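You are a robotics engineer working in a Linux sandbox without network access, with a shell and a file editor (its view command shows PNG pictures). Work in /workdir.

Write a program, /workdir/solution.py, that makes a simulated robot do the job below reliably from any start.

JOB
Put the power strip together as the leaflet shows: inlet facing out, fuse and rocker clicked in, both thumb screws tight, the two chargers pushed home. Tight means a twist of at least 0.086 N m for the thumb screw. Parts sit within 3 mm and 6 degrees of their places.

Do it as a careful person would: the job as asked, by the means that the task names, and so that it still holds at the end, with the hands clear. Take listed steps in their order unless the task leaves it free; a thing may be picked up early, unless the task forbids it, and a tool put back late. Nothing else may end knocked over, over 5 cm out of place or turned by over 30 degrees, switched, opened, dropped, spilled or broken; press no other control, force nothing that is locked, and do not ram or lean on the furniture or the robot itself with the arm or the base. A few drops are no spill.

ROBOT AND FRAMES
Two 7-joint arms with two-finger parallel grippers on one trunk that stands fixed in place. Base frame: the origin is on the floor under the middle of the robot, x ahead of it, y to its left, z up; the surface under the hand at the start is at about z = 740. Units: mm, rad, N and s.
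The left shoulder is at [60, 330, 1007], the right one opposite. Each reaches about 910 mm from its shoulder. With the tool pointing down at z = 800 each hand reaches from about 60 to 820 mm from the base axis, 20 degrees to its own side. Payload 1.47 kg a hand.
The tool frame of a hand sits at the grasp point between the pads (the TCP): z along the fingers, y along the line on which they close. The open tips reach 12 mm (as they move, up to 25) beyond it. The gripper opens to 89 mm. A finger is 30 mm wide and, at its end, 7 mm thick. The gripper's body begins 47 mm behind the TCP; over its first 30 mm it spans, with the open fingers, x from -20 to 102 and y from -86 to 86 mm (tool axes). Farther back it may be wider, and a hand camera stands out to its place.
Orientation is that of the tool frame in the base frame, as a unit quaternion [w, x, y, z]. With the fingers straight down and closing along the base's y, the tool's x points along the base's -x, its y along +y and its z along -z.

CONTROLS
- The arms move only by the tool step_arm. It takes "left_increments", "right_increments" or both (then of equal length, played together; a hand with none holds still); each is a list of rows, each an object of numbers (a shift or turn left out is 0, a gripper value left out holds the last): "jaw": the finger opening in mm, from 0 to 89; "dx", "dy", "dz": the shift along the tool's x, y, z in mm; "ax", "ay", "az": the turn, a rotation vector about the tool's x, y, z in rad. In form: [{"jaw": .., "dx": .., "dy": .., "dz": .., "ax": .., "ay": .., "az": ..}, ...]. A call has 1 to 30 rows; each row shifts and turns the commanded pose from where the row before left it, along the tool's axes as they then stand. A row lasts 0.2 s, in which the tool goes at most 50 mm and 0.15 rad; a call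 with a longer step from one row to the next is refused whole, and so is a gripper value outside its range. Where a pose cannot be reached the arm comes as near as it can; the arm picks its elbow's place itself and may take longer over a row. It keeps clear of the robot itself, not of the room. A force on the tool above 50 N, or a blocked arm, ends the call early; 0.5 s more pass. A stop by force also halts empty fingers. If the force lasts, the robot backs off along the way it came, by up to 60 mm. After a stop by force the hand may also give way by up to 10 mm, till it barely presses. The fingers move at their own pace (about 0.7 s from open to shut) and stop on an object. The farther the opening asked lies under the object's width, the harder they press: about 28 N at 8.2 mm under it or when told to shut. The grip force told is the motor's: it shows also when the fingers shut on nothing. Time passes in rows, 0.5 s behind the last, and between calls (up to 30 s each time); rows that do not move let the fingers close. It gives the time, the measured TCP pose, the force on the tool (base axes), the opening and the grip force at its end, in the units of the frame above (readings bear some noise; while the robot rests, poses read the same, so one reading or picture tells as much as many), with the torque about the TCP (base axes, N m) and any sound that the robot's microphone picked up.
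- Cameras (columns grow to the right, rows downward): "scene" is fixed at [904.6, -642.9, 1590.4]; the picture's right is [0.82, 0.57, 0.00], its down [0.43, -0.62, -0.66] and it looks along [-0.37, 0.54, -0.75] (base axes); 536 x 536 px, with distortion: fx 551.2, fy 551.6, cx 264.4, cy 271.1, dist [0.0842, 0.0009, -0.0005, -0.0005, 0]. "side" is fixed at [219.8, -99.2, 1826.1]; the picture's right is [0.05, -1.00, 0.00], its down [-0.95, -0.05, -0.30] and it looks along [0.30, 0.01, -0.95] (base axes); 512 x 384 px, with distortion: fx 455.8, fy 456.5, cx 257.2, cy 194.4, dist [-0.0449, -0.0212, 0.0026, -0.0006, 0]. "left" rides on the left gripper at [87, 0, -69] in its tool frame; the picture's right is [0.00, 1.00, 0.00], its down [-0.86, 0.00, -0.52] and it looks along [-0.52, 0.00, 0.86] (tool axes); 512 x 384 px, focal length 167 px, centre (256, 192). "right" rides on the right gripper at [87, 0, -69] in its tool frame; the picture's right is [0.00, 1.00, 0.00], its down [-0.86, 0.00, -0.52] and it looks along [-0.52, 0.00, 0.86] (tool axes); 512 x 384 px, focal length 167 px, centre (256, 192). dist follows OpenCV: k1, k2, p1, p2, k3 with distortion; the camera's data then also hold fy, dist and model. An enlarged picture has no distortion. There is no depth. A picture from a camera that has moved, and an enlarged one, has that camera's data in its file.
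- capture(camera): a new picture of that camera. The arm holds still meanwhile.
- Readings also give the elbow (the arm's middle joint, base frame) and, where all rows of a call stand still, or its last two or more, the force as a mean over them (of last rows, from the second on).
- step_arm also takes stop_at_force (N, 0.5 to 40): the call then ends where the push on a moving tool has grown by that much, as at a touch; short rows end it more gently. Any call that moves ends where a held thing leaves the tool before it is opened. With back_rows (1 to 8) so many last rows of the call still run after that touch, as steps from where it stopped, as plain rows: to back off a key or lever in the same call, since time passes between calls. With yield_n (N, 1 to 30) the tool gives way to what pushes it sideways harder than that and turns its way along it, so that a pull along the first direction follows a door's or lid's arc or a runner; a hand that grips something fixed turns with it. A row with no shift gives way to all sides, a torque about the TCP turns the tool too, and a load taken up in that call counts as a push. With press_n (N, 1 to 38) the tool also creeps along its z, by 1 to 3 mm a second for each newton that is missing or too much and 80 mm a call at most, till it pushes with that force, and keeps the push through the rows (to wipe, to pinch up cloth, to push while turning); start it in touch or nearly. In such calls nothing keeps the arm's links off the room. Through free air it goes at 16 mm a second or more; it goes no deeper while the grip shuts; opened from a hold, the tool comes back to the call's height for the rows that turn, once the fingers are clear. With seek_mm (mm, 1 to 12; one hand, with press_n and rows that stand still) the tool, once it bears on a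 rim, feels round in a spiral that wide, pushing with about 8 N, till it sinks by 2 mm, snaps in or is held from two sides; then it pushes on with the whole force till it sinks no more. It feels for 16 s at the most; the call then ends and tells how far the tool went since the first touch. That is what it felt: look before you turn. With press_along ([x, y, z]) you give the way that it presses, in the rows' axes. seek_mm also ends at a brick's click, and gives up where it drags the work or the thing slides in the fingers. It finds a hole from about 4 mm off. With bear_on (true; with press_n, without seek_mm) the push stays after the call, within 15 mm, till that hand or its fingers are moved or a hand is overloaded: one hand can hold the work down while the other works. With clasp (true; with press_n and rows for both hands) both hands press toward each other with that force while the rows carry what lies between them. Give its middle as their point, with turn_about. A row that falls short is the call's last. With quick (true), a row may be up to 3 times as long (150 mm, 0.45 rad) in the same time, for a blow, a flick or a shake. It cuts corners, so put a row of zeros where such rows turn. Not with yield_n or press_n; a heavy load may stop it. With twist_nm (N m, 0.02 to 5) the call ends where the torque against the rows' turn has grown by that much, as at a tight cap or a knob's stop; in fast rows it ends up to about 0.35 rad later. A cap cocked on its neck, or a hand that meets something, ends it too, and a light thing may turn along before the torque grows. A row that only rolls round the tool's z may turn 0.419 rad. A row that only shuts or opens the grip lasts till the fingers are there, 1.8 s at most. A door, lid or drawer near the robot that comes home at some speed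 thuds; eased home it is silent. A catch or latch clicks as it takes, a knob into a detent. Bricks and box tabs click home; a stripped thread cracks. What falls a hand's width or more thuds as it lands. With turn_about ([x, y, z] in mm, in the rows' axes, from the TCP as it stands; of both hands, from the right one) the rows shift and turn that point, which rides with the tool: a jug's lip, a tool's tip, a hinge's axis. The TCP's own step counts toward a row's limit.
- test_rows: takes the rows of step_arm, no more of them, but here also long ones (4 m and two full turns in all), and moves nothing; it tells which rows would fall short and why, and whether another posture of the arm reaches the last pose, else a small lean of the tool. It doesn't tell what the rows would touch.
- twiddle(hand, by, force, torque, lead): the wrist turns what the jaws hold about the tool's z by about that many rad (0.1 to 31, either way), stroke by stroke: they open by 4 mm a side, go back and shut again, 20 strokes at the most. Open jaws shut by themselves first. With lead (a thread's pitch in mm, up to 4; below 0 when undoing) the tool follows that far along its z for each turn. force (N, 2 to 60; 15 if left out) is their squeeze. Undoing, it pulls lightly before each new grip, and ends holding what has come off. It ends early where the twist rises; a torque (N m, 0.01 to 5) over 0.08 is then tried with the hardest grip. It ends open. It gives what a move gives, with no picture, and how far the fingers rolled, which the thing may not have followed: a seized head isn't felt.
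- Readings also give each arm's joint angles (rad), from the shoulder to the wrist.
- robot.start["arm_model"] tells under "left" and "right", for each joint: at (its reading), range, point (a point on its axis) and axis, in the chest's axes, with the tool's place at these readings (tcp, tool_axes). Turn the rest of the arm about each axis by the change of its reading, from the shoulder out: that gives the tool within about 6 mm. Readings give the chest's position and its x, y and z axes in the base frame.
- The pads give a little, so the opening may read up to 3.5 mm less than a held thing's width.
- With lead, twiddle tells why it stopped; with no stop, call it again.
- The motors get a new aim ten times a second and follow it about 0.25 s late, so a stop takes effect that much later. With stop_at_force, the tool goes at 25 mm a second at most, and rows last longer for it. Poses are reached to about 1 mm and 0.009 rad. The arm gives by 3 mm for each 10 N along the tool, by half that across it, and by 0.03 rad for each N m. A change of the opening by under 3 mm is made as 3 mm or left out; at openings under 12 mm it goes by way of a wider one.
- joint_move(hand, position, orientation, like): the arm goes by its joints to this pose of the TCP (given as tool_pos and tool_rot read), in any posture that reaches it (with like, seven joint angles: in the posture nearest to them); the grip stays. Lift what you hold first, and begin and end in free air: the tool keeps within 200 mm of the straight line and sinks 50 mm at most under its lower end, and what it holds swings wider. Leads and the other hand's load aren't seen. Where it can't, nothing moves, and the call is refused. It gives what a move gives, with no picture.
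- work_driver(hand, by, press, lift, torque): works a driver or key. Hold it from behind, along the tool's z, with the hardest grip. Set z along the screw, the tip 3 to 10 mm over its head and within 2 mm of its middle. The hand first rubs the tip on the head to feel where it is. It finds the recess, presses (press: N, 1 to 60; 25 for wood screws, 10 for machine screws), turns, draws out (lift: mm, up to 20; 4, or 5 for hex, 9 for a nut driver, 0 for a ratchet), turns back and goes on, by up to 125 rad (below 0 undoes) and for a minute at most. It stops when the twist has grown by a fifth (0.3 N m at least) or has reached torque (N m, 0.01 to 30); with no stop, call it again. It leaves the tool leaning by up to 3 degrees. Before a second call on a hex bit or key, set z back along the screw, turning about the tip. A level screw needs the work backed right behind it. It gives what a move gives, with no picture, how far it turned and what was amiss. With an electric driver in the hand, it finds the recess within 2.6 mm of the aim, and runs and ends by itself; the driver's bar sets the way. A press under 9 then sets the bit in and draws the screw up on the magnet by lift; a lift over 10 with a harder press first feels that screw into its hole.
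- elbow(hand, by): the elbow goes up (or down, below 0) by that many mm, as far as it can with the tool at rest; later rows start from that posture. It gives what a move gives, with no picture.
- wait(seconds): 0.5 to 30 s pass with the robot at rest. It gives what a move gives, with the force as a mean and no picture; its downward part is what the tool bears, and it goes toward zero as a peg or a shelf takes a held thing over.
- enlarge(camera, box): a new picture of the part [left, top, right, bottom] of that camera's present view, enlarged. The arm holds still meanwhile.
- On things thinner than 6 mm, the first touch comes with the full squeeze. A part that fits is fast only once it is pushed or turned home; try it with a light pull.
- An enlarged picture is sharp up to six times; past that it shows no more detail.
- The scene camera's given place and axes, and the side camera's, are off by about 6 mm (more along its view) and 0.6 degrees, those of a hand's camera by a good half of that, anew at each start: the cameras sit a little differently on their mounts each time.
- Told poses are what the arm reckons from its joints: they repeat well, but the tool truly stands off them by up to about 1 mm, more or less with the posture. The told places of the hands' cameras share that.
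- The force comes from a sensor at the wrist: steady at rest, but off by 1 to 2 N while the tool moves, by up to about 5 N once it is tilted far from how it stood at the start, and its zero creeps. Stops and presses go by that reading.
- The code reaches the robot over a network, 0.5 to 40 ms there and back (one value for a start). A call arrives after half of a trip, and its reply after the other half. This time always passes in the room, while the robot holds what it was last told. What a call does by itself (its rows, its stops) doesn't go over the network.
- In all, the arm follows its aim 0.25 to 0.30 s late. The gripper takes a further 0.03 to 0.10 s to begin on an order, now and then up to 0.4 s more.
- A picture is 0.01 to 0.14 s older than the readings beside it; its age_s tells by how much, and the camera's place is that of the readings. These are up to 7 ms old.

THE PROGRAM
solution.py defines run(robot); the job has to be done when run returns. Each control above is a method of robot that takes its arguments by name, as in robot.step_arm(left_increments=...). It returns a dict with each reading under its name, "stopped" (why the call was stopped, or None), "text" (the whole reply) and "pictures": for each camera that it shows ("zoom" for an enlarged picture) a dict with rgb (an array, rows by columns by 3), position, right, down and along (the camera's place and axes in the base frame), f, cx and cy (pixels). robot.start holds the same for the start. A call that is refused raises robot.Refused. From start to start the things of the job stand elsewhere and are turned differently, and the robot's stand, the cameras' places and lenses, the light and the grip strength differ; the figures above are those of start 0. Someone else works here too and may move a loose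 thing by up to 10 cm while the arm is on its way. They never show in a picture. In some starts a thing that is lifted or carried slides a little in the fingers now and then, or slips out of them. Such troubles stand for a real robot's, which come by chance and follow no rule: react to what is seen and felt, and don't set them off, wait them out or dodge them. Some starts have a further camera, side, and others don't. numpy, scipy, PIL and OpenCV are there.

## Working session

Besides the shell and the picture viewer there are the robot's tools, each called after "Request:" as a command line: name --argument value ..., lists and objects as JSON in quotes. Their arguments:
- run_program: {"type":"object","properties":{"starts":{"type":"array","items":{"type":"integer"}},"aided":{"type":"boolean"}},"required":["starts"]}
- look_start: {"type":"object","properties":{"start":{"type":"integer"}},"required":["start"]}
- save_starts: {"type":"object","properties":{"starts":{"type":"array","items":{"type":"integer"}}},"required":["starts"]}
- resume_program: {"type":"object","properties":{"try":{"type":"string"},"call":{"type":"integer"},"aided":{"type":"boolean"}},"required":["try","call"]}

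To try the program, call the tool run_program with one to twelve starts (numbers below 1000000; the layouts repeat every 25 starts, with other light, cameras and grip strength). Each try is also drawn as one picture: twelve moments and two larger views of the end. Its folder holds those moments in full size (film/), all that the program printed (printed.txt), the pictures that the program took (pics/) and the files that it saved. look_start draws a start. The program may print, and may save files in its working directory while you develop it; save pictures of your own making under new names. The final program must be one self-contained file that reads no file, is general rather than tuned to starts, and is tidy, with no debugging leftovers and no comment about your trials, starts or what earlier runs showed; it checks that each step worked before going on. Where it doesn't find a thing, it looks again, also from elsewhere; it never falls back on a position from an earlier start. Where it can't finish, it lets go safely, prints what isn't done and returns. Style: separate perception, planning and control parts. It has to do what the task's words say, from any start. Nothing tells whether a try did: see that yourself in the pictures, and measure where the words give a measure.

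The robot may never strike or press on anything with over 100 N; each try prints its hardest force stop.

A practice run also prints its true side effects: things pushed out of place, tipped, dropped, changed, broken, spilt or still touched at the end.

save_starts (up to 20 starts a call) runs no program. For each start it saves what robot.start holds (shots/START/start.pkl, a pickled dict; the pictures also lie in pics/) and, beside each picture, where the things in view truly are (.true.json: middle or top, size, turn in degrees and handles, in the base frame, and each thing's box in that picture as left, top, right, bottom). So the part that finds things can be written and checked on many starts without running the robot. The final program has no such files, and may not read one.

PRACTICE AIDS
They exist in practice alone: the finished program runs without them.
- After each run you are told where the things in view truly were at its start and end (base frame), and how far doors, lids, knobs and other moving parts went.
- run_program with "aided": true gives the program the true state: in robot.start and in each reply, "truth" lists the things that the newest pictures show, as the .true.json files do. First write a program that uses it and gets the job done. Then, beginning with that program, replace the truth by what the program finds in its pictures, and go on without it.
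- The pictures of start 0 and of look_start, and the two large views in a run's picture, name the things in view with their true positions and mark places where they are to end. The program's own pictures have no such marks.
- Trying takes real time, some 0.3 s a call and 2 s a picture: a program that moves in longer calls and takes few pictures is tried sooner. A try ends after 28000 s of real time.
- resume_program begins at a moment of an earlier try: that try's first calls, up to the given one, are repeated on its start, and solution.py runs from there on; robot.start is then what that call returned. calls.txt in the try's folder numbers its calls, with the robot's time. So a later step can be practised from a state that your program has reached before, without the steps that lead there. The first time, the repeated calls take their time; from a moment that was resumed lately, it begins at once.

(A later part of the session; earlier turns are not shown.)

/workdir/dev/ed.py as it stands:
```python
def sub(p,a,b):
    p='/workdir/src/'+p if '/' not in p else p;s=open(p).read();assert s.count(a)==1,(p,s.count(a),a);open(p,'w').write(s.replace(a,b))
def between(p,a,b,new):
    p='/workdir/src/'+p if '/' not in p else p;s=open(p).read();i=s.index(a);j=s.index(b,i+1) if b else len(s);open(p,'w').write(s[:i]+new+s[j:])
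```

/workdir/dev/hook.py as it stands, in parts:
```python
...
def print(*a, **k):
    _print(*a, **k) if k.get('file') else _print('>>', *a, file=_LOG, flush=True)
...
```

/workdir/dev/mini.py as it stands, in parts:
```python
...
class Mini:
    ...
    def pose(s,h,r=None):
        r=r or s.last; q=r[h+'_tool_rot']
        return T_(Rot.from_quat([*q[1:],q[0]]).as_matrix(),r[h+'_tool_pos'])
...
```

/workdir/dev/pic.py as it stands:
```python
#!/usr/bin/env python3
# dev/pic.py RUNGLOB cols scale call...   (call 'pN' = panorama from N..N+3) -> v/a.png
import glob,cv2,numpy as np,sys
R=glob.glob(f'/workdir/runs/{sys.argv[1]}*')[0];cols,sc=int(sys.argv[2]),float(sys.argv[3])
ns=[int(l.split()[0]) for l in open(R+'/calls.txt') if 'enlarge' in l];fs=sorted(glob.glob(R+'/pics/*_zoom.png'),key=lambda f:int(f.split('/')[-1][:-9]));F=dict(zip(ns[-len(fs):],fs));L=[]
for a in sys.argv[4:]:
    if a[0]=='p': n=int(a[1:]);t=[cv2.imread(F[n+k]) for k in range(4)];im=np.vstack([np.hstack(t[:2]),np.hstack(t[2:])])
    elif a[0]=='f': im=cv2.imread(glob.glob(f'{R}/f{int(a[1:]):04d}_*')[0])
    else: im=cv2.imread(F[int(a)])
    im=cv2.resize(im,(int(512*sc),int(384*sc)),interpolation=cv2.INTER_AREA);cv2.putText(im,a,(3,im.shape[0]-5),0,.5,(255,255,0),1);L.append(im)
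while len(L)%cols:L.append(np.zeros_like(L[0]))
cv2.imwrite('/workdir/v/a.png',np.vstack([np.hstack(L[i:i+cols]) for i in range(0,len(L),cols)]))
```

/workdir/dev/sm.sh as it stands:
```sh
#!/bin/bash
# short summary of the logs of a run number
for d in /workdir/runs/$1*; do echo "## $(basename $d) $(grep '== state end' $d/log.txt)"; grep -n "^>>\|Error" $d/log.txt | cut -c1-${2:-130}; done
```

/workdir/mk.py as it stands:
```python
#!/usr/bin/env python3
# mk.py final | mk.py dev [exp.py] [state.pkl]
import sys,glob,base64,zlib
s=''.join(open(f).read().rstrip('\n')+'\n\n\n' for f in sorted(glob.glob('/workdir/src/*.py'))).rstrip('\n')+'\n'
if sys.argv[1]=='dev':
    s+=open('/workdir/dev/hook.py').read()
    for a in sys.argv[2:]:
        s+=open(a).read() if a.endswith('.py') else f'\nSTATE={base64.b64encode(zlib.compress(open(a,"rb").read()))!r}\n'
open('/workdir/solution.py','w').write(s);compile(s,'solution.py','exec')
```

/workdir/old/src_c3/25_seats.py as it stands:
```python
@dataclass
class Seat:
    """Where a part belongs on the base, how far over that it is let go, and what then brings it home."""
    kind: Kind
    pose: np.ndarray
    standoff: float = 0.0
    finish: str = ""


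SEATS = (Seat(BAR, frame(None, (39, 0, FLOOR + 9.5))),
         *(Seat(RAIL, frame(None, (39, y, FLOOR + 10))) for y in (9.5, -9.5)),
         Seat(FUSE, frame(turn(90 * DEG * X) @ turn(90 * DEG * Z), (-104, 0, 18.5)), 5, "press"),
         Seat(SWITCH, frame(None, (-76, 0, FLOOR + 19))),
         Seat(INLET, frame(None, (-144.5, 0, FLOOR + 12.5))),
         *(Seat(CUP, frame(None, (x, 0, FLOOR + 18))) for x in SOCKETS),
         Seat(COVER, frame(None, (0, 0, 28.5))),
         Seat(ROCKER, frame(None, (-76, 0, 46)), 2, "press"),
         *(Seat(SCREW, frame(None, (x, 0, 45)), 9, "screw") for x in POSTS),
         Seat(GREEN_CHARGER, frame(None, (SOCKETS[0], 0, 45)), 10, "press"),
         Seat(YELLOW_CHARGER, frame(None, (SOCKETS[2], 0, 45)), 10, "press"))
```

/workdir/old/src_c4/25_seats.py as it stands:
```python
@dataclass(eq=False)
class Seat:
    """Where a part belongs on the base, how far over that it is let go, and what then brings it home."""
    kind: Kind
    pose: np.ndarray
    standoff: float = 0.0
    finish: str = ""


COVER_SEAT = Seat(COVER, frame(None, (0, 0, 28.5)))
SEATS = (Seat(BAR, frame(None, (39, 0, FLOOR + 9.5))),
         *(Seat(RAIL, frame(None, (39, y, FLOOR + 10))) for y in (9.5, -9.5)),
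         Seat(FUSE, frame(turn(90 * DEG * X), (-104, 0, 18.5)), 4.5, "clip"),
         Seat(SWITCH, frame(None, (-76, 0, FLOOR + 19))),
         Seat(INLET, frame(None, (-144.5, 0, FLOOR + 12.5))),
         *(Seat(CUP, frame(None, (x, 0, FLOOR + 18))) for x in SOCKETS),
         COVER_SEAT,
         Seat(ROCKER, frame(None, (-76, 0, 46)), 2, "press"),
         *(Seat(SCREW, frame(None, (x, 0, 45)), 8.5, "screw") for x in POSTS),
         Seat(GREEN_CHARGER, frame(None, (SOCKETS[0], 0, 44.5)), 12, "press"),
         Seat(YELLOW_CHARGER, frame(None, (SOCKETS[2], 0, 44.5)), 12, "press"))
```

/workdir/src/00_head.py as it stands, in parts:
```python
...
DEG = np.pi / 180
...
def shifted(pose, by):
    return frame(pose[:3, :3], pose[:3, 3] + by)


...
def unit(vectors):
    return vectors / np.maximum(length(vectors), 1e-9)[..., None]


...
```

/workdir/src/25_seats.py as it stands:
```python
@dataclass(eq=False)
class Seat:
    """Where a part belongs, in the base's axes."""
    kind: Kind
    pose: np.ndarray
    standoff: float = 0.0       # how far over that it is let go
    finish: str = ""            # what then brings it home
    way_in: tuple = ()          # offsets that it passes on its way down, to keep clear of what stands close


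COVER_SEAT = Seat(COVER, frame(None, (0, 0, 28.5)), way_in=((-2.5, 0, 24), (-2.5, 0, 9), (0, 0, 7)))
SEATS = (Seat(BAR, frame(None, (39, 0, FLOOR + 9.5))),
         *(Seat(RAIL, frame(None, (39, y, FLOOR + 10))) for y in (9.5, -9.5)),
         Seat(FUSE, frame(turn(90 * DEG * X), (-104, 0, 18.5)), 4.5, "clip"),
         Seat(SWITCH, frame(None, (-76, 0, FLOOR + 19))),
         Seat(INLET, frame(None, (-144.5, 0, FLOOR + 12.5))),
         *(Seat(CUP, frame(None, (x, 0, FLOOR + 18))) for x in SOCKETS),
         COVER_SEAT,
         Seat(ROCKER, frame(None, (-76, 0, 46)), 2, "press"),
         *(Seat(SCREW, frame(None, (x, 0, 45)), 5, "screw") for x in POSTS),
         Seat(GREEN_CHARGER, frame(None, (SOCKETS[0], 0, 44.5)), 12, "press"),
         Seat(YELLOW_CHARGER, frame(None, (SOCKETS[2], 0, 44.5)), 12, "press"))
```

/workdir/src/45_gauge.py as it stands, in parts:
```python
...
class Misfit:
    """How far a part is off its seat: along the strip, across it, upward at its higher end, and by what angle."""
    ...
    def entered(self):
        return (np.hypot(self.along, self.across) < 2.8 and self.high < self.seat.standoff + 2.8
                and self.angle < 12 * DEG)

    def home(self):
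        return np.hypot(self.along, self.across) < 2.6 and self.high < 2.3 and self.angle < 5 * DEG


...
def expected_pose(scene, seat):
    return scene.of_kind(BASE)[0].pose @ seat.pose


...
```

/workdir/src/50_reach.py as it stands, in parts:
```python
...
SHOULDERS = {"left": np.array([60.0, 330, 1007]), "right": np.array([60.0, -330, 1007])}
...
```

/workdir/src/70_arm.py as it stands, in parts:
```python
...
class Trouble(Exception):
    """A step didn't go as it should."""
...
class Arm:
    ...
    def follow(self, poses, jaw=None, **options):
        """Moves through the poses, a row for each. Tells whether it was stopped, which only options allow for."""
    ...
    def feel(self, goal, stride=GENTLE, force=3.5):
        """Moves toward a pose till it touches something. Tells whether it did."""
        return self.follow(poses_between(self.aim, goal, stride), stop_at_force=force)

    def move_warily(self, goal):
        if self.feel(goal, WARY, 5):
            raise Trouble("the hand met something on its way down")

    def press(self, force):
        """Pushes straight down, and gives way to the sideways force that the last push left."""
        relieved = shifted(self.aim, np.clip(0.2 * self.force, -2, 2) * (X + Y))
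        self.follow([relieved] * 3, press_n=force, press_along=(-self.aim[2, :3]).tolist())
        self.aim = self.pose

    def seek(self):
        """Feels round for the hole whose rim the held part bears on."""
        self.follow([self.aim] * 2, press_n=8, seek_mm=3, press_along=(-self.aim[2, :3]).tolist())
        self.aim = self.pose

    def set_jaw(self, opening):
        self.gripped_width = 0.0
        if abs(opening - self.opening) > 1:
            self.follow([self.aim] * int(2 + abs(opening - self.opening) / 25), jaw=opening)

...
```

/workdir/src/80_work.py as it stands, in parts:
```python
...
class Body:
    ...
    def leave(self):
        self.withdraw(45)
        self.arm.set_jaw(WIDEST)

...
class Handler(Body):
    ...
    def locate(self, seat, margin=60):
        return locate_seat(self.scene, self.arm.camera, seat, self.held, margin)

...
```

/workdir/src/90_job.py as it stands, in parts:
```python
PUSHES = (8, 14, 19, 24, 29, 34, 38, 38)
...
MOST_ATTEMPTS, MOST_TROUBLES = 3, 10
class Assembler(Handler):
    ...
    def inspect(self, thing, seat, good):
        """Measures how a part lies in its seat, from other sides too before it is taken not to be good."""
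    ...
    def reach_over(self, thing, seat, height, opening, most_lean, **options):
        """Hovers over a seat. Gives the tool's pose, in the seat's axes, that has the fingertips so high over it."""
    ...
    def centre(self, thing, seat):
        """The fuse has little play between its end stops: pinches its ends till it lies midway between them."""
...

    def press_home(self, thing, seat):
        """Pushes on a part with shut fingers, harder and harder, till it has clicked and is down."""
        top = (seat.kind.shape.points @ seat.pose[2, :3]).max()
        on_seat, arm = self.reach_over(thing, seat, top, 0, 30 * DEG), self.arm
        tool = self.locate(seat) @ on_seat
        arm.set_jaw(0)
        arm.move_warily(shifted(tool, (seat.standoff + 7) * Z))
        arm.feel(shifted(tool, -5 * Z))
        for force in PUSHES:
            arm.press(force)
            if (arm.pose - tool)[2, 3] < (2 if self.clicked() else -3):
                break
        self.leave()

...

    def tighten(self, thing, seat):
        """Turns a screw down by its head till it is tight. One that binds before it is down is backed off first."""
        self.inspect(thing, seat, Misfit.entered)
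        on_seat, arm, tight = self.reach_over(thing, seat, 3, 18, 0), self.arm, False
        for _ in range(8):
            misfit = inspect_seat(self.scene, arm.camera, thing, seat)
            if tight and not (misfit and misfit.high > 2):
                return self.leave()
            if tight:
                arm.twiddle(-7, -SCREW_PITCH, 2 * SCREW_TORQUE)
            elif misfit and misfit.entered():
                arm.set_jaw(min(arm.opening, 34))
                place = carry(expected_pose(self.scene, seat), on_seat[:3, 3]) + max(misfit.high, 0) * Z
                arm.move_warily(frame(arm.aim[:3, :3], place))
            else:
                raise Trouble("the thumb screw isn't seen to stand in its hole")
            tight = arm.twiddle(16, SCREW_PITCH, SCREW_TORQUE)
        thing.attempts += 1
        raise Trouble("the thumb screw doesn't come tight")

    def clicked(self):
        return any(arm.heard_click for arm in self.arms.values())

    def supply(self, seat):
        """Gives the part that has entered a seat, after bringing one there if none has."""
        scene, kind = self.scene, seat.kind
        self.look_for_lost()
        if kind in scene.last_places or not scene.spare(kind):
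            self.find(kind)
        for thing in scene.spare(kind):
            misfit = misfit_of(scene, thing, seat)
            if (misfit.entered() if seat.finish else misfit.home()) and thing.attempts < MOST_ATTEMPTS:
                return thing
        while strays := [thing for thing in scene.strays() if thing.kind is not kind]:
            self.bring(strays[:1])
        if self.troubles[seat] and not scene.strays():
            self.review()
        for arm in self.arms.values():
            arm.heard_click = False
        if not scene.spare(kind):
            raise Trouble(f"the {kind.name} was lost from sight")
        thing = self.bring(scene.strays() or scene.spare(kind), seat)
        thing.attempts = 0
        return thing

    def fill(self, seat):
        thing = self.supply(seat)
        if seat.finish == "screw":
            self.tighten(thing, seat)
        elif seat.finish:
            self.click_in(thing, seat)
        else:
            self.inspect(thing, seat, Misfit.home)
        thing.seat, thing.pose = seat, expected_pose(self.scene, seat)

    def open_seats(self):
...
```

```bash
cd /workdir && python3 - <<'EOF'
exec(open('/workdir/dev/ed.py').read())
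between('90_job.py','    def press_home(','    def tighten(','''    def press_till_click(self, tool):
        """Pushes harder and harder toward a pose of the tool, unless the fingers slip past that."""
        for force in PUSHES:
            if not self.clicked() and (self.arm.pose - tool)[2, 3] > -6:
                self.arm.press(force)

    def plug_in(self, thing, seat):
        """Pushes a charger in by its sides, which softens its snap."""
        on_seat, arm = self.reach_over(thing, seat, 18, 48, 0, yaws=2), self.arm
        tool = self.locate(seat) @ on_seat
        arm.set_jaw(48)
        arm.move_warily(shifted(tool, 10 * Z))
        arm.set_jaw(0)
        self.press_till_click(tool)
        arm.set_jaw(48)
        self.leave()

    def push_on(self, thing, seat):
        """Pushes on a part with shut fingers. Tells whether they feel it to be all the way down."""
        top = (seat.kind.shape.points @ seat.pose[2, :3]).max()
        on_seat, arm = self.reach_over(thing, seat, top, 0, 30 * DEG), self.arm
        tool = self.locate(seat) @ on_seat
        arm.set_jaw(0)
        arm.move_warily(shifted(tool, (seat.standoff + 7) * Z))
        arm.feel(shifted(tool, -5 * Z))
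        self.press_till_click(tool)
        down = abs(arm.pose - tool)[2, 3] < 0.7
        self.leave()
        return down

    def click_in(self, thing, seat):
        self.inspect(thing, seat, Misfit.entered)
        if seat.finish == "clip":
            self.centre(thing, seat)
        thing.attempts += 1
        push = self.plug_in if seat.finish == "plug" and thing.attempts == 1 else self.push_on
        down = push(thing, seat)
        if not (self.clicked() or (down and thing.attempts == MOST_ATTEMPTS)):
            raise Trouble(f"the {seat.kind.name} didn't click")

''')
sub('90_job.py','''        for arm in self.arms.values():
            arm.heard_click = False
''','')
sub('90_job.py','''        elif seat.finish:
            self.click_in(thing, seat)
        else:
            self.inspect(thing, seat, Misfit.home)
        thing.seat, thing.pose = seat, expected_pose(self.scene, seat)
''','''        elif not seat.finish:
            self.inspect(thing, seat, Misfit.home)
        elif not self.clicked():
            self.click_in(thing, seat)
        thing.seat, thing.pose = seat, expected_pose(self.scene, seat)
        for arm in self.arms.values():
            arm.heard_click = False
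''')
sub('90_job.py','''            if (misfit.entered() if seat.finish else misfit.home()) and thing.attempts < MOST_ATTEMPTS:
''','''            stuck = thing.attempts == MOST_ATTEMPTS and not self.clicked()
            if (misfit.entered() if seat.finish else misfit.home()) and not stuck:
''')
s=open('src/25_seats.py').read().replace('12, "press")','12, "plug")');open('src/25_seats.py','w').write(s)
EOF
f() { sed -n "$2p" runs/019_start$1/log.txt | grep -v "ident\|join" | cut -c1-${3:-170}; echo; }; f 1409 '/STEP 3/,/STEP 4/' | grep "misfit\|j30\|locate\|press_n\|TRUE cart" | sed 's/.press_along[^}]*//' | cut -c1-130 | tail -32;  f 1404 '/STEP 3/,/STEP 4/' | grep "misfit\|j30\|press_n" | sed 's/.press_along[^}]*//' | cut -c1-130
```

```text
  TRUE cartridge fuse [ 581.    6.  779. -115.    0.]
  TRUE cartridge fuse [685.  74. 815.  90.   0.]
  fit#227 locate base e0.80 c0.88 seen0.32 d [-0.09 -0.65 -0.08] [ 0.   -0.   -0.12] at [684.68 -29.61 746.92] 
  TRUE cartridge fuse [684.  73. 797.  90.   0.]
  TRUE cartridge fuse [685.  74. 770.  90.   0.]
  fit#234 locate base e0.70 c0.83 seen0.22 d [-0.3  -0.66  0.14] [0.   0.   0.05] at [684.38 -30.28 747.14] 
  misfit [-0.26  0.3   4.43  0.11]
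  fit#237 locate base e0.75 c0.81 seen0.41 d [ 0.36  0.23 -0.06] [-0.03  0.01  0.01] at [684.74 -30.05 746.94] 
  #241 t270.9 step l n3 j {'press_n': 8, } [685.   73.4 797.1] F [-1.6  0.6  7.3] w 0.0 21.5 
  #242 t272.0 step l n3 j {'press_n': 14, } [684.9  73.4 796.6] F [-6.4  2.4 13.8] w 0.0 21.7 
  #243 t273.2 step l n3 j {'press_n': 19, } [684.8  73.4 796.3] F [-7.8  3.3 18.3] w 0.0 21.5 
  #244 t274.3 step l n3 j {'press_n': 24, } [684.4  73.4 794.9] F [-6.1  2.5 22.4] w 0.0 21.8 
  #245 t275.5 step l n3 j {'press_n': 29, } [684.3  73.4 794.7] F [-8.   3.  28.2] w 0.0 22.2 
  #246 t276.6 step l n3 j {'press_n': 34, } [684.1  73.4 794.6] F [-8.5  3.8 33.9] w 0.0 22.1 
  #247 t277.8 step l n3 j {'press_n': 38, } [684.   73.5 794.6] F [-8.1  3.1 37. ] w 0.0 21.7 
  #248 t278.9 step l n3 j {'press_n': 38, } [683.8  73.4 794.7] F [-4.9  1.9 36.6] w 0.0 21.8 
  TRUE cartridge fuse [685.  74. 767.  90.   5.]
  fit#271 locate base e0.80 c0.88 seen0.42 d [-0.17  0.84  0.33] [0.03 0.03 0.  ] at [684.58 -29.21 747.33] 
  misfit [-0.03 -0.45  7.49  4.93]
  fit#274 locate base e0.83 c0.93 seen0.23 d [-0.15 -0.19  0.19] [ 0.04  0.04 -0.07] at [684.43 -29.4  747.19] 
  misfit [ 0.73 -0.52 -0.02  2.  ]
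  fit#278 locate base e0.81 c0.88 seen0.22 d [-0.25  0.26  0.28] [ 0.07  0.04 -0.01] at [684.18 -29.14 747.28] 
  fit#280 locate base e0.77 c0.75 seen0.16 d [ 0.21 -0.28  0.27] [ 0.09  0.08 -0.01] at [684.39 -29.43 747.27] 
  fit#282 locate base e0.77 c0.77 seen0.15 d [-0.04 -0.08  0.06] [0.09 0.09 0.  ] at [684.36 -29.51 747.06] 
  #283 t308.5 step l n2 j30.0  [685.1  74.6 793.5] F [ 1.8 -0.2  2. ] w 30.4 2.4 
  fit#287 locate base e0.80 c0.86 seen0.21 d [-0.23  0.31  0.22] [0.07 0.06 0.01] at [684.12 -29.19 747.22] 
  misfit [0.38 0.06 1.86 3.11]
  fit#290 locate base e0.79 c0.85 seen0.49 d [ 0.16 -0.34  0.27] [0.03 0.02 0.01] at [684.29 -29.54 747.27] 
  #294 t324.4 step l n3 j {'press_n': 8, } [684.9  74.6 795.2] F [-3.1  1.9  8.1] w 0.0 20.6 
  #295 t325.5 step l n3 j {'press_n': 14, } [685.2  74.5 793.7] F [-2.6  1.1 10.8] w 0.0 22.4  heard: snap
  misfit [0.16 0.7  4.85 0.02]
  #334 t404.3 step r n2 j30.0  [636.3 -25.3 793.4] F [-0.1  0.3  0.3] w 31.9 18.5 
  misfit [-0.15  0.7   5.17  0.1 ]
  #360 t425.6 step r n2 j30.0  [634.6 -25.  794.3] F [-0.2  0.2  0. ] w 31.9 18.5 
  misfit [-0.22  0.27  5.35  0.16]
  #371 t441.1 step r n3 j {'press_n': 8, } [635.8 -24.2 797. ] F [-2.  -1.2  7.8] w 0.0 21.9 
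  #372 t442.2 step r n3 j {'press_n': 14, } [635.6 -24.3 795.9] F [-5.4 -2.9 13.1] w 0.0 22.1 
  #373 t443.4 step r n3 j {'press_n': 19, } [635.2 -24.1 795.2] F [-5.9 -2.8 17.5] w 0.0 21.3 
  #374 t444.5 step r n3 j {'press_n': 24, } [635.2 -24.2 795.1] F [-6.6 -3.1 22.9] w 0.0 21.5 
  #375 t445.7 step r n3 j {'press_n': 29, } [635.1 -24.3 795. ] F [-7.3 -3.8 27.9] w 0.0 22.3 
  #376 t446.8 step r n3 j {'press_n': 34, } [635.  -24.3 794.9] F [-8.1 -4.7 34.4] w 0.0 21.8 
  #377 t447.6 step r n3 j {'press_n': 38, } [635.1 -24.6 793.7] F [-0.4 -0.2  1.4] w 0.0 22.6  heard: snap stops so far: 1, the ha
```

```bash
cd /workdir && grep -h "'press_n': \(14\|19\)," runs/01[469]*/log.txt | grep -v snap | python3 -c "
import sys,re,numpy as np
o=[]
for l in sys.stdin:
    h=l.split()[3];a=re.findall(r'\[([^\]]*)\]',l);al=float(a[0].split(',')[2]);p=np.array(a[1].split(),float);F=np.array(a[2].split(),float)
    v=np.array([60,330 if h=='l' else -330])-p[:2];d=np.linalg.norm(v);v/=d
    o.append((round(d),round(F[:2]@v/F[2],2),round((F[0]*v[1]-F[1]*v[0])/F[2],2)))
o=np.array(sorted(o))
for lo in range(350,750,50):
    m=(o[:,0]>=lo)&(o[:,0]<lo+50)
    if m.any(): print(lo,m.sum(),o[m,1:].mean(0).round(2),o[m,1:].std(0).round(2))
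"
```

```text
500 5 [0.21 0.  ] [0.05 0.07]
550 8 [0.26 0.04] [0.08 0.02]
600 19 [0.26 0.03] [0.07 0.05]
650 27 [0.29 0.  ] [0.1  0.05]
700 2 [0.14 0.04] [0.07 0.02]
```

```bash
cd /workdir && python3 - <<'EOF'
exec(open('/workdir/dev/ed.py').read())
between('70_arm.py','    def press(','    def seek(','''    def press(self, force):
        """Pushes down. A loaded arm strains outward, so it aims inward, and gives way to any sideways force left."""
        way = unit(0.25 * unit((SHOULDERS[self.hand] - self.aim[:3, 3]) * (X + Y)) - Z)
        relieved = shifted(self.aim, np.clip(0.2 * self.force, -2, 2) * (X + Y))
        self.follow([relieved] * 3, press_n=force, press_along=(way @ self.aim[:3, :3]).tolist())
        self.aim = self.pose

''')
EOF
f() { sed -n "$2p" runs/019_start$1/log.txt | grep -v "ident" | cut -c1-${3:-170}; echo; }; f 1404 172,226 | grep -v "locate\|inspect\|misfit\|step l" | cut -c1-140; ./mk.py dev
```

```text
  #209 t224.6 join l n0 j  [479.4 483.5 970.6] F [0.2 0.1 0.1] w 88.9 0.0 dq 0.03
  #210 t226.0 join l n0 j  [619.1 236.  875.3] F [0.2 0.1 0.2] w 88.9 0.1 dq 0.01
  #211 t227.0 join l n0 j  [618.8 236.1 834.9] F [0.2 0.  0. ] w 88.9 0.2 dq 0.03
  fit#212 follow rail e0.86 c1.00 seen1.00 d [ 0.63 -0.98 -0.43] [-0.04  0.02  0.14] at [629.4  212.96 757.65] 
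>> rail: the part slipped from the fingers
  FORGET rail [630. 213. 788.] assemble
  #221 t242.9 join l n0 j  [547.2 234.7 987.5] F [0.2 0.3 0.3] w 88.9 0.1 dq 0.21
  TRUE brass contact rail [630. 213. 759.  95.   1.]
== state 2b call 231 cpu 102
STEP 2 rail
  #232 t249.2 join l n0 j  [ 290.9  469.2 1020.9] F [0.2 0.2 0.1] w 88.9 0.0 dq 0.02
  #233 t252.3 join r n0 j  [ 631.8 -175.5  859.6] F [ 0.2  0.2 -0.2] w 88.9 0.0 dq 0.01
 plan rail [631.03 214.56 757.71] 0.7s ('left', 'w', 8.5, 'lean', 30, 30, 'cost', 3.66, True, array([  6.75, -23.  ,  27.46]))
  #238 t256.7 join r n0 j  [ 289.4 -471.3 1020.1] F [ 0.1 -0.5 -0.1] w 88.9 0.1 dq 0.02
  #239 t259.3 join l n0 j  [480.7 481.7 972.6] F [0.5 0.  0.1] w 88.9 0.1 dq 0.03
  #240 t261.2 join l n0 j  [621.1 237.4 874.4] F [0.3 0.4 0.3] w 88.9 0.1 dq 0.04
  #241 t262.3 join l n0 j  [620.7 236.8 834.8] F [0.1 0.2 0.2] w 88.9 0.0 dq 0.01
  fit#242 follow rail e0.84 c0.98 seen0.99 d [-1.01 -1.75  1.04] [-0.52 -1.43 -0.39] at [630.02 212.81 758.75] 
>> rail: the part slipped from the fingers
  FORGET rail [630. 213. 789.] assemble
  #251 t280.5 join l n0 j  [545.5 235.8 987.6] F [0.4 0.1 0. ] w 88.9 0.0 dq 0.02
  TRUE brass contact rail [629. 213. 759.  95.   1.]
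== state 2c call 259 cpu 107
STEP 2 rail
  #260 t284.0 join l n0 j  [ 290.1  470.  1020.1] F [ 0.3 -0.1 -0.1] w 88.9 0.1 dq 0.02
```

Request:
run_program --starts '[1431,1412,1415,1417,1421,1424]' --aided true

```text
start 1431: the program ran to its end; ended at 1191 s after 620 calls; force stops 0; side effects: none; picture: runs/022_start1431/film.png
truly, at the start (base frame, mm): copper earth bar middle [525.0, 240.0, 757.0], turned -90.0 degrees; brass contact rail middle [563.0, 244.0, 758.0], turned -95.0 degrees; brass contact rail middle [699.0, 191.0, 755.0], turned -171.0 degrees; mains inlet middle [469.0, -119.0, 752.0], turned 134.0 degrees; switch block middle [700.0, 137.0, 759.0], turned -4.0 degrees; socket cup middle [493.0, -312.0, 758.0], turned 97.0 degrees; socket cup middle [445.0, -390.0, 758.0], turned -106.0 degrees; socket cup middle [569.0, -352.0, 758.0], turned -68.0 degrees; socket cup middle [697.0, -334.0, 758.0], turned -161.0 degrees; strip cover middle [676.0, -95.0, 756.0], turned -85.0 degrees; cartridge fuse middle [439.0, 16.0, 743.0], turned -66.0 degrees; red rocker middle [372.0, -190.0, 748.0], turned 75.0 degrees; thumb screw middle [638.0, -101.0, 749.0], turned -174.0 degrees; thumb screw middle [415.0, 254.0, 749.0], turned -23.0 degrees; green charger middle [622.0, 121.0, 758.0], turned -84.0 degrees; yellow charger middle [454.0, 79.0, 758.0], turned -146.0 degrees
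truly, at the end (base frame, mm): copper earth bar middle [535.0, -118.0, 762.0], turned 90.0 degrees; brass contact rail middle [525.0, -119.0, 763.0], turned -90.0 degrees; brass contact rail middle [544.0, -118.0, 763.0], turned -90.0 degrees; mains inlet middle [534.0, 65.0, 765.0], turned -90.0 degrees; switch block middle [534.0, -3.0, 772.0], turned 90.0 degrees; socket cup middle [534.0, -95.0, 771.0], turned -90.0 degrees; socket cup middle [535.0, -142.0, 771.0], turned 90.0 degrees; socket cup middle [534.0, -50.0, 771.0], turned 90.0 degrees; socket cup middle [534.0, -187.0, 771.0], turned 90.0 degrees; strip cover middle [535.0, -79.0, 775.0], turned -90.0 degrees; cartridge fuse middle [535.0, 25.0, 766.0], turned -90.0 degrees; red rocker middle [534.0, -3.0, 793.0], turned -90.0 degrees; thumb screw middle [534.0, -224.0, 792.0], turned 151.0 degrees; thumb screw middle [534.0, 47.0, 792.0], turned -120.0 degrees; green charger middle [534.0, -50.0, 792.0], turned 90.0 degrees; yellow charger middle [534.0, -142.0, 792.0], turned -90.0 degrees

start 1412: the program ran to its end; ended at 1162 s after 627 calls; force stops 0; side effects: none; picture: runs/022_start1412/film.png
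truly, at the start (base frame, mm): copper earth bar middle [609.0, 280.0, 755.0], turned 91.0 degrees; brass contact rail middle [652.0, 192.0, 758.0], turned 85.0 degrees; brass contact rail middle [745.0, 232.0, 750.0], turned -65.0 degrees; mains inlet middle [486.0, 62.0, 752.0], turned 142.0 degrees; switch block middle [527.0, -38.0, 759.0], turned -30.0 degrees; socket cup middle [585.0, -465.0, 758.0], turned 138.0 degrees; socket cup middle [737.0, -485.0, 758.0], turned -89.0 degrees; socket cup middle [551.0, -249.0, 758.0], turned -12.0 degrees; socket cup middle [549.0, -333.0, 758.0], turned -14.0 degrees; strip cover middle [774.0, -268.0, 756.0], turned -74.0 degrees; cartridge fuse middle [476.0, -220.0, 743.0], turned -97.0 degrees; red rocker middle [571.0, -399.0, 748.0], turned -176.0 degrees; thumb screw middle [748.0, -9.0, 749.0], turned 143.0 degrees; thumb screw middle [572.0, -152.0, 749.0], turned -43.0 degrees; green charger middle [800.0, -53.0, 758.0], turned -149.0 degrees; yellow charger middle [483.0, -121.0, 758.0], turned -83.0 degrees
truly, at the end (base frame, mm): copper earth bar middle [634.0, -219.0, 762.0], turned 90.0 degrees; brass contact rail middle [644.0, -219.0, 763.0], turned 90.0 degrees; brass contact rail middle [625.0, -219.0, 763.0], turned -90.0 degrees; mains inlet middle [634.0, -36.0, 765.0], turned -90.0 degrees; switch block middle [634.0, -104.0, 772.0], turned 90.0 degrees; socket cup middle [634.0, -196.0, 771.0], turned -90.0 degrees; socket cup middle [634.0, -288.0, 771.0], turned 90.0 degrees; socket cup middle [634.0, -150.0, 771.0], turned 90.0 degrees; socket cup middle [634.0, -242.0, 771.0], turned 90.0 degrees; strip cover middle [634.0, -180.0, 775.0], turned -90.0 degrees; cartridge fuse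 middle [635.0, -76.0, 766.0], turned -90.0 degrees; red rocker middle [634.0, -104.0, 793.0], turned 90.0 degrees; thumb screw middle [634.0, -54.0, 792.0], turned 133.0 degrees; thumb screw middle [635.0, -325.0, 792.0], turned -62.0 degrees; green charger middle [633.0, -150.0, 792.0], turned 90.0 degrees; yellow charger middle [633.0, -242.0, 792.0], turned -90.0 degrees

start 1415: the program ran to its end; ended at 2284 s after 1703 calls; force stops 0; side effects: none; picture: runs/022_start1415/film.png
truly, at the start (base frame, mm): copper earth bar middle [675.0, 190.0, 757.0], turned -90.0 degrees; brass contact rail middle [719.0, 190.0, 758.0], turned -90.0 degrees; brass contact rail middle [759.0, 160.0, 758.0], turned -103.0 degrees; mains inlet middle [639.0, 355.0, 752.0], turned -67.0 degrees; switch block middle [591.0, -46.0, 759.0], turned 39.0 degrees; socket cup middle [835.0, -402.0, 758.0], turned -99.0 degrees; socket cup middle [571.0, -432.0, 758.0], turned 125.0 degrees; socket cup middle [671.0, -373.0, 758.0], turned -180.0 degrees; socket cup middle [592.0, -318.0, 758.0], turned -83.0 degrees; strip cover middle [841.0, -21.0, 756.0], turned 92.0 degrees; cartridge fuse middle [546.0, -95.0, 743.0], turned -80.0 degrees; red rocker middle [527.0, -180.0, 748.0], turned 156.0 degrees; thumb screw middle [657.0, 181.0, 757.0], turned 83.0 degrees; thumb screw middle [754.0, -44.0, 749.0], turned 21.0 degrees; green charger middle [627.0, 64.0, 763.0], turned -160.0 degrees; yellow charger middle [521.0, 171.0, 758.0], turned -106.0 degrees
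truly, at the end (base frame, mm): copper earth bar middle [685.0, -168.0, 762.0], turned -90.0 degrees; brass contact rail middle [675.0, -168.0, 763.0], turned -90.0 degrees; brass contact rail middle [694.0, -168.0, 763.0], turned -90.0 degrees; mains inlet middle [684.0, 16.0, 765.0], turned -90.0 degrees; switch block middle [684.0, -53.0, 772.0], turned -90.0 degrees; socket cup middle [684.0, -237.0, 771.0], turned 90.0 degrees; socket cup middle [685.0, -145.0, 771.0], turned -90.0 degrees; socket cup middle [684.0, -99.0, 771.0], turned -90.0 degrees; socket cup middle [684.0, -191.0, 771.0], turned 90.0 degrees; strip cover middle [867.0, -16.0, 756.0], turned 94.0 degrees; cartridge fuse middle [685.0, -25.0, 766.0], turned -90.0 degrees; red rocker middle [540.0, -539.0, 748.0], turned 0.0 degrees; thumb screw middle [545.0, 357.0, 749.0], turned -91.0 degrees; thumb screw middle [663.0, -437.0, 749.0], turned 150.0 degrees; green charger middle [558.0, -441.0, 758.0], turned -180.0 degrees; yellow charger middle [558.0, 439.0, 758.0], turned 180.0 degrees

start 1417: the program ran to its end; ended at 1158 s after 616 calls; force stops 0; side effects: none; picture: runs/022_start1417/film.png
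truly, at the start (base frame, mm): copper earth bar middle [577.0, 17.0, 749.0], turned 7.0 degrees; brass contact rail middle [569.0, 140.0, 758.0], turned -90.0 degrees; brass contact rail middle [492.0, 270.0, 756.0], turned -76.0 degrees; mains inlet middle [371.0, 95.0, 752.0], turned 70.0 degrees; switch block middle [461.0, -113.0, 759.0], turned -105.0 degrees; socket cup middle [411.0, -624.0, 758.0], turned 81.0 degrees; socket cup middle [415.0, -317.0, 758.0], turned 4.0 degrees; socket cup middle [556.0, -485.0, 758.0], turned 18.0 degrees; socket cup middle [470.0, -486.0, 758.0], turned -167.0 degrees; strip cover middle [634.0, -194.0, 756.0], turned -98.0 degrees; cartridge fuse middle [419.0, -162.0, 743.0], turned -93.0 degrees; red rocker middle [402.0, -57.0, 748.0], turned -106.0 degrees; thumb screw middle [601.0, 126.0, 757.0], turned -87.0 degrees; thumb screw middle [348.0, -196.0, 749.0], turned -33.0 degrees; green charger middle [688.0, 109.0, 758.0], turned -112.0 degrees; yellow charger middle [389.0, 242.0, 758.0], turned -55.0 degrees
truly, at the end (base frame, mm): copper earth bar middle [534.0, -219.0, 762.0], turned -90.0 degrees; brass contact rail middle [544.0, -219.0, 763.0], turned 90.0 degrees; brass contact rail middle [525.0, -219.0, 763.0], turned 90.0 degrees; mains inlet middle [534.0, -35.0, 765.0], turned -90.0 degrees; switch block middle [534.0, -104.0, 772.0], turned 90.0 degrees; socket cup middle [534.0, -150.0, 771.0], turned -90.0 degrees; socket cup middle [534.0, -288.0, 771.0], turned -90.0 degrees; socket cup middle [534.0, -196.0, 771.0], turned -90.0 degrees; socket cup middle [535.0, -242.0, 771.0], turned 90.0 degrees; strip cover middle [535.0, -180.0, 775.0], turned -90.0 degrees; cartridge fuse middle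 [535.0, -76.0, 766.0], turned -90.0 degrees; red rocker middle [534.0, -104.0, 793.0], turned 90.0 degrees; thumb screw middle [535.0, -325.0, 792.0], turned 165.0 degrees; thumb screw middle [535.0, -54.0, 792.0], turned -134.0 degrees; green charger middle [534.0, -150.0, 792.0], turned -90.0 degrees; yellow charger middle [535.0, -242.0, 792.0], turned -90.0 degrees

start 1421: the program ran to its end; ended at 1205 s after 638 calls; force stops 0; side effects: none; picture: runs/022_start1421/film.png
truly, at the start (base frame, mm): copper earth bar middle [625.0, 290.0, 757.0], turned -90.0 degrees; brass contact rail middle [692.0, 298.0, 758.0], turned -86.0 degrees; brass contact rail middle [654.0, 175.0, 750.0], turned 179.0 degrees; mains inlet middle [807.0, 54.0, 752.0], turned -178.0 degrees; switch block middle [491.0, 49.0, 759.0], turned 105.0 degrees; socket cup middle [585.0, -288.0, 758.0], turned -68.0 degrees; socket cup middle [545.0, -164.0, 758.0], turned 95.0 degrees; socket cup middle [694.0, -293.0, 758.0], turned -10.0 degrees; socket cup middle [537.0, -375.0, 758.0], turned -127.0 degrees; strip cover middle [733.0, -76.0, 756.0], turned -84.0 degrees; cartridge fuse middle [501.0, -82.0, 743.0], turned -111.0 degrees; red rocker middle [563.0, -75.0, 748.0], turned 65.0 degrees; thumb screw middle [500.0, 151.0, 749.0], turned -49.0 degrees; thumb screw middle [579.0, 432.0, 749.0], turned -171.0 degrees; green charger middle [826.0, 232.0, 758.0], turned -113.0 degrees; yellow charger middle [503.0, 404.0, 758.0], turned 53.0 degrees
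truly, at the end (base frame, mm): copper earth bar middle [635.0, -69.0, 762.0], turned 90.0 degrees; brass contact rail middle [644.0, -68.0, 763.0], turned -90.0 degrees; brass contact rail middle [625.0, -68.0, 763.0], turned 90.0 degrees; mains inlet middle [634.0, 115.0, 765.0], turned -90.0 degrees; switch block middle [634.0, 47.0, 772.0], turned -90.0 degrees; socket cup middle [634.0, -45.0, 771.0], turned 90.0 degrees; socket cup middle [634.0, -92.0, 771.0], turned -90.0 degrees; socket cup middle [634.0, 1.0, 771.0], turned 90.0 degrees; socket cup middle [634.0, -138.0, 771.0], turned 90.0 degrees; strip cover middle [634.0, -29.0, 775.0], turned -90.0 degrees; cartridge fuse middle [635.0, 75.0, 766.0], turned 90.0 degrees; red rocker middle [634.0, 47.0, 793.0], turned 91.0 degrees; thumb screw middle [634.0, 97.0, 792.0], turned 170.0 degrees; thumb screw middle [635.0, -174.0, 792.0], turned -175.0 degrees; green charger middle [633.0, 1.0, 792.0], turned 90.0 degrees; yellow charger middle [634.0, -92.0, 791.0], turned 90.0 degrees

start 1424: the program ran to its end; ended at 1221 s after 645 calls; force stops 0; side effects: none; picture: runs/022_start1424/film.png
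truly, at the start (base frame, mm): copper earth bar middle [566.0, 200.0, 757.0], turned -98.0 degrees; brass contact rail middle [634.0, 330.0, 758.0], turned -91.0 degrees; brass contact rail middle [676.0, 172.0, 758.0], turned -84.0 degrees; mains inlet middle [516.0, -4.0, 752.0], turned 150.0 degrees; switch block middle [516.0, -168.0, 759.0], turned 161.0 degrees; socket cup middle [431.0, -138.0, 758.0], turned -175.0 degrees; socket cup middle [463.0, -326.0, 758.0], turned -51.0 degrees; socket cup middle [494.0, -248.0, 758.0], turned -155.0 degrees; socket cup middle [613.0, -381.0, 758.0], turned -165.0 degrees; strip cover middle [706.0, -101.0, 756.0], turned -90.0 degrees; cartridge fuse middle [470.0, -80.0, 753.0], turned -90.0 degrees; red rocker middle [438.0, -1.0, 748.0], turned -163.0 degrees; thumb screw middle [646.0, -37.0, 749.0], turned 147.0 degrees; thumb screw middle [723.0, 312.0, 749.0], turned 115.0 degrees; green charger middle [509.0, 422.0, 758.0], turned 106.0 degrees; yellow charger middle [438.0, 122.0, 758.0], turned 174.0 degrees
truly, at the end (base frame, mm): copper earth bar middle [585.0, -119.0, 762.0], turned 90.0 degrees; brass contact rail middle [575.0, -120.0, 763.0], turned -90.0 degrees; brass contact rail middle [594.0, -119.0, 763.0], turned -90.0 degrees; mains inlet middle [584.0, 64.0, 765.0], turned -90.0 degrees; switch block middle [584.0, -4.0, 772.0], turned -90.0 degrees; socket cup middle [584.0, -96.0, 771.0], turned 90.0 degrees; socket cup middle [585.0, -50.0, 771.0], turned 90.0 degrees; socket cup middle [585.0, -188.0, 771.0], turned 90.0 degrees; socket cup middle [584.0, -143.0, 771.0], turned 90.0 degrees; strip cover middle [584.0, -80.0, 775.0], turned -90.0 degrees; cartridge fuse middle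 [585.0, 24.0, 766.0], turned 90.0 degrees; red rocker middle [584.0, -4.0, 793.0], turned 90.0 degrees; thumb screw middle [585.0, -225.0, 792.0], turned -75.0 degrees; thumb screw middle [584.0, 46.0, 792.0], turned -162.0 degrees; green charger middle [584.0, -50.0, 792.0], turned 90.0 degrees; yellow charger middle [583.0, -143.0, 792.0], turned -90.0 degrees
```

```bash
cd /workdir; dev/sm.sh 022 110; grep -h "pressed\|STEP \(3\|11\|14\|15\) " runs/022*/log.txt | awk '/STEP/{printf "  %s:",substr($3,1,1)} /pressed/{printf " %s/%s",$2,$4}' | sed 's/  f:/\nf:/g'; echo; sed -n '/STEP 10/,$p' runs/022*1415/log.txt | grep "plan cover\|TRUE strip\|follow cover\|held cover\|^>>" | head -24 | cut -c1-150
```

```text
## 022_start1412 == state end call 626 cpu 221
829:>> The power strip is assembled.
## 022_start1415 == state end call 1702 cpu 547
450:>> socket cup: a part isn't where it was
580:>> cover: the fingers shut to 11.1 mm, not on the cover
769:>> cover: the cover doesn't come to lie as planned
940:>> cover: the cover doesn't come to lie as planned
1109:>> cover: the cover doesn't come to lie as planned
1269:>> cover: the cover doesn't come to lie as planned
1421:>> cover: the cover doesn't come to lie as planned
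1583:>> cover: the cover doesn't come to lie as planned
1745:>> cover: the cover doesn't come to lie as planned
1915:>> cover: the cover doesn't come to lie as planned
2080:>> cover: the cover doesn't come to lie as planned
2081:>> Giving up: the cover doesn't come to lie as planned
2084:>> Not done: cover, rocker, thumb screw, thumb screw, green charger, yellow charger
## 022_start1417 == state end call 615 cpu 222
803:>> The power strip is assembled.
## 022_start1421 == state end call 638 cpu 204
494:>> rocker: the hand met something on its way down
846:>> The power strip is assembled.
## 022_start1424 == state end call 643 cpu 248
498:>> cover: the cover doesn't sit as it should
855:>> The power strip is assembled.
## 022_start1431 == state end call 616 cpu 240
822:>> The power strip is assembled.

f: 6/3.7 13/2.6 16/0.2  r: 8/1.6 13/1.4 18/0.2  g: 8/9.4 10/5.2 16/3.4 19/-1.2  y: 7/9.0 8/4.0 17/2.6 19/-2.0
f: 7/4.0 11/2.4 16/0.4
f: 8/4.0 10/1.2  r: 7/1.4 13/1.2 19/0.9 24/-0.1  g: 7/9.0 8/3.9 18/2.6 19/-2.1  y: 5/6.3 10/2.6 13/-1.4
f: 8/4.7 12/3.1 16/0.9  r:  r: 7/2.0 13/1.7 18/1.3 23/0.4  g: 6/8.9 7/3.3 18/2.1 23/1.3 24/-3.0  y: 8/9.3 13/8.3 18/7.3 20/3.6
f: 6/4.7 13/3.7 16/1.1  r: 7/1.8 13/1.6 19/1.2 24/0.3  g: 3/6.4 11/3.7 12/-1.0  y: 6/8.5 9/3.1 17/1.5 20/-2.5
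f: 7/3.2 10/0.2  r: 8/1.8 14/1.6 19/1.5 24/1.2 28/0.1  g: 8/8.5 12/7.6 15/3.3  y: 9/9.5 14/9.3 9/3.4 22/2.2 28/0.6 32/-3.7
 plan cover [840.63 -20.86 756.22] 3.8s ('right', 'w', 58.0, 'lean', 29, 15, 'cost', 3.53, True, array([-0.  ,  0.  , 28.67]))
  fit#469 follow cover e0.90 c0.94 seen0.84 d [-0.12 -0.71  0.29] [-0.01  0.02 -0.09] at [840.52 -21.57 756.52] 
>> cover: the fingers shut to 11.1 mm, not on the cover
  TRUE strip cover [867. -16. 756.  94.   0.]
 plan cover [866.52 -16.61 756.32] 0.3s None
  fit#523 follow cover e0.93 c0.99 seen0.80 d [ 0.2  -0.09  0.02] [ 0.01 -0.01  0.  ] at [866.73 -16.7  756.35] 
 plan cover [866.73 -16.7  756.35] 0.3s None
 plan cover [866.73 -16.7  756.35] 0.3s None
 plan cover [866.73 -16.7  756.35] 0.3s None
 plan cover [866.73 -16.7  756.35] 0.2s None
 plan cover [866.73 -16.7  756.35] 0.2s None
>> cover: the cover doesn't come to lie as planned
 plan cover [866.73 -16.7  756.35] 0.3s None
 plan cover [866.73 -16.7  756.35] 0.3s None
 plan cover [866.73 -16.7  756.35] 0.2s None
 plan cover [866.73 -16.7  756.35] 0.2s None
 plan cover [866.73 -16.7  756.35] 0.3s None
 plan cover [866.73 -16.7  756.35] 0.3s None
>> cover: the cover doesn't come to lie as planned
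 plan cover [866.73 -16.7  756.35] 0.3s None
 plan cover [866.73 -16.7  756.35] 0.3s None
 plan cover [866.73 -16.7  756.35] 0.3s None
 plan cover [866.73 -16.7  756.35] 0.3s None
 plan cover [866.73 -16.7  756.35] 0.3s None
```

```bash
cd /workdir && f() { sed -n "$2p" runs/022_start$1/log.txt | grep -v "ident" | cut -c1-${3:-150}; echo; }; f 1415 571,584; grep "cover" runs/022*1415/log.txt | head -3 | cut -c1-120; f 1421 481,497; f 1424 478,498; python3 dev/pic.py '022*1415' 2 1 f469 f523 >/dev/null
```

```text
  fit#469 follow cover e0.90 c0.94 seen0.84 d [-0.12 -0.71  0.29] [-0.01  0.02 -0.09] at [840.52 -21.57 756.52] 
  fit#470 follow thumb screw e0.76 c0.94 seen1.00 d [ 0.   -0.22  0.32] [-0.01  0.02 -0.45] at [754.32 -43.57 749.23] 
  #471 t644.7 step r n2 j85.08996938995747  [829.1 -28.7 832. ] F [-0.4  0.  -0.6] w 84.7 0.1 
  #472 t645.5 step r n1 j  [829.1 -28.7 831.8] F [-0.3  0.3 -0.7] w 84.7 0.1 
  #473 t648.2 step r n10 j {'stop_at_force': 5} [829.4 -29.1 785.8] F [ 0.  -0.4 -0.3] w 84.7 0.1 
  #474 t651.2 step r n12 j {'stop_at_force': 3} [830.1 -28.7 779.9] F [ 0.2 -0.1 -0.7] w 84.7 0.0 
  #475 t651.9 step r n1 j  [830.  -29.  783.1] F [-0.1  0.3 -1. ] w 84.7 0.1 
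  #476 t654.3 step r n5 j0.0  [832.6 -28.7 793. ] F [ 0.4 -0.2  6.9] w 11.1 27.7 
  #477 t656.9 step r n4 j85.08996938995747  [832.4 -28.8 792.6] F [ 0.   0.1 -0.9] w 85.5 0.1 
>> cover: the fingers shut to 11.1 mm, not on the cover
  #478 t658.5 step r n5 j  [830.  -28.9 827.6] F [ 0.3  0.  -0.9] w 85.5 0.1 
  #479 t659.5 step r n2 j89.0  [829.9 -28.9 827.6] F [-0.2 -0.1 -0.9] w 88.4 0.0 
  #480 t661.9 join r n0 j  [731.4 -39.3 977. ] F [-0.3 -0.2 -1. ] w 88.4 0.1 dq 0.01
  TRUE strip cover [867. -16. 756.  94.   0.]

  ident#58 cover e0.22 c0.70 seen0.93 s0.17 [955. -15. 757.] [ 0.01 -0.04  1.  ]
  ident#59 cover e0.72 c0.73 seen0.89 s0.57 [838.  57. 756.] [-0.  0.  1.]
  ident#60 cover e0.08 c0.52 seen0.87 s0.05 [486. 278. 756.] [-0.04  0.05  1.  ]
  fit#392 inspect cover e0.95 c0.98 seen0.79 d [-0.04 -0.28  0.03] [-0.01  0.   -0.04] at [635.8  -30.36 775.63] 0.95/0.96/0.96
  misfit [ 0.28 -0.04  0.06  0.04]
== state 11 call 392 cpu 157
STEP 11 rocker
 plan rocker [564.26 -73.33 747.84] 2.3s ('left', 'w', 18.0, 'lean', 0, 0, 'cost', 1.66, True, array([ 0.  ,  0.  , 25.46]))
  #393 t559.4 join r n0 j  [ 534.6 -337.2  995.2] F [-0.3  0.   0.2] w 88.4 0.1 dq 0.05
  #394 t560.9 join r n0 j  [ 289.8 -469.7 1020.2] F [-0.1 -0.2  0.4] w 88.4 0.1 dq 0.02
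  #395 t563.3 join l n0 j  [ 535.8  300.1 1000.2] F [-0.5  0.4  0.3] w 88.4 0.0 dq 0.06
  #396 t565.7 join l n0 j  [564.2 -73.9 829.2] F [-0.2  0.3  0.5] w 88.4 0.0 dq 0.01
  fit#397 follow rocker e0.70 c1.00 seen1.00 d [ 0.3  -2.67  0.79] [ 0.07  0.04 -0.25] at [564.55 -76.   748.62] 
  #398 t567.8 step l n4 j32.0  [564.6 -73.8 829.2] F [-0.1  0.3  0.4] w 32.3 0.1 
  #399 t568.6 step l n1 j  [564.  -75.9 829.1] F [0.  0.3 0.6] w 32.3 0.1 
  #400 t571.8 step l n12 j {'stop_at_force': 5} [564.4 -76.5 775.3] F [-0.1  0.2  0.7] w 32.3 0.0  stopped in row 12 (left hand): force
>> rocker: the hand met something on its way down
  #401 t573.8 step l n7 j  [564.7 -76.8 838.9] F [-0.2  0.1  0.6] w 32.3 0.0 
  #402 t575.6 step l n4 j89.0  [565.1 -76.7 838.8] F [-0.3  0.   0.5] w 88.8 0.1 
  #403 t578.0 join l n0 j  [ 535.2  300.3 1003.3] F [-0.1  0.   0.7] w 88.8 0.0 dq 0.05

  #388 t563.4 step r n2 j63.1  [584.7 -80.6 788.4] F [-0.3  0.   0.9] w 63.1 0.1 
  #389 t565.1 step r n6 j  [581.  -84.4 833.4] F [-0.3 -0.2  0.8] w 63.1 0.0 
  #390 t566.5 step r n3 j89.0  [581.  -84.4 833.4] F [-0.3 -0.1  0.8] w 88.8 0.1 
  TRUE brass contact rail [ 575. -119.  763.  -90.    0.]
  TRUE brass contact rail [ 594. -120.  763.  -90.    0.]
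  TRUE mains inlet [584.  64. 765. -90.   0.]
  TRUE switch block [584.  -4. 772. -90.   0.]
  TRUE socket cup [584. -97. 771.  90.   0.]
  TRUE socket cup [584. -50. 771.  90.   0.]
  TRUE socket cup [ 584. -189.  771.   90.    0.]
  TRUE socket cup [ 584. -142.  771.   90.    0.]
  TRUE strip cover [581. -81. 777. -90.   4.]
  fit#391 inspect cover e0.87 c0.93 seen0.82 d [-3.13  0.07  3.42] [ 0.03 -0.06 -0.3 ] at [581.51 -80.39 779.6 ] 0.55/0.87/0.92
  misfit [-0.1  -3.13  3.51  0.3 ]
  #392 t568.5 join r n0 j  [577.9 -85.9 875.8] F [0.2 0.2 0.8] w 88.8 0.0 dq 0.01
  fit#393 inspect cover e0.94 c0.92 seen0.79 d [-2.46  0.43  3.73] [ 0.16 -4.65 -0.41] at [582.19 -80.04 779.91] 0.71/0.62/0.94
  misfit [-0.45 -2.45  4.1   4.67]
  #394 t572.3 join r n0 j  [579.1 -74.4 876.7] F [-0.3 -0.2  0.6] w 88.8 0.0 dq 0.02
  fit#395 inspect cover e0.91 c0.91 seen0.79 d [-3.04  0.2   3.38] [ 0.12 -4.65 -0.31] at [581.61 -80.26 779.56] 0.50/0.62/0.91
  misfit [-0.23 -3.04  3.61  4.66]
>> cover: the cover doesn't sit as it should
```

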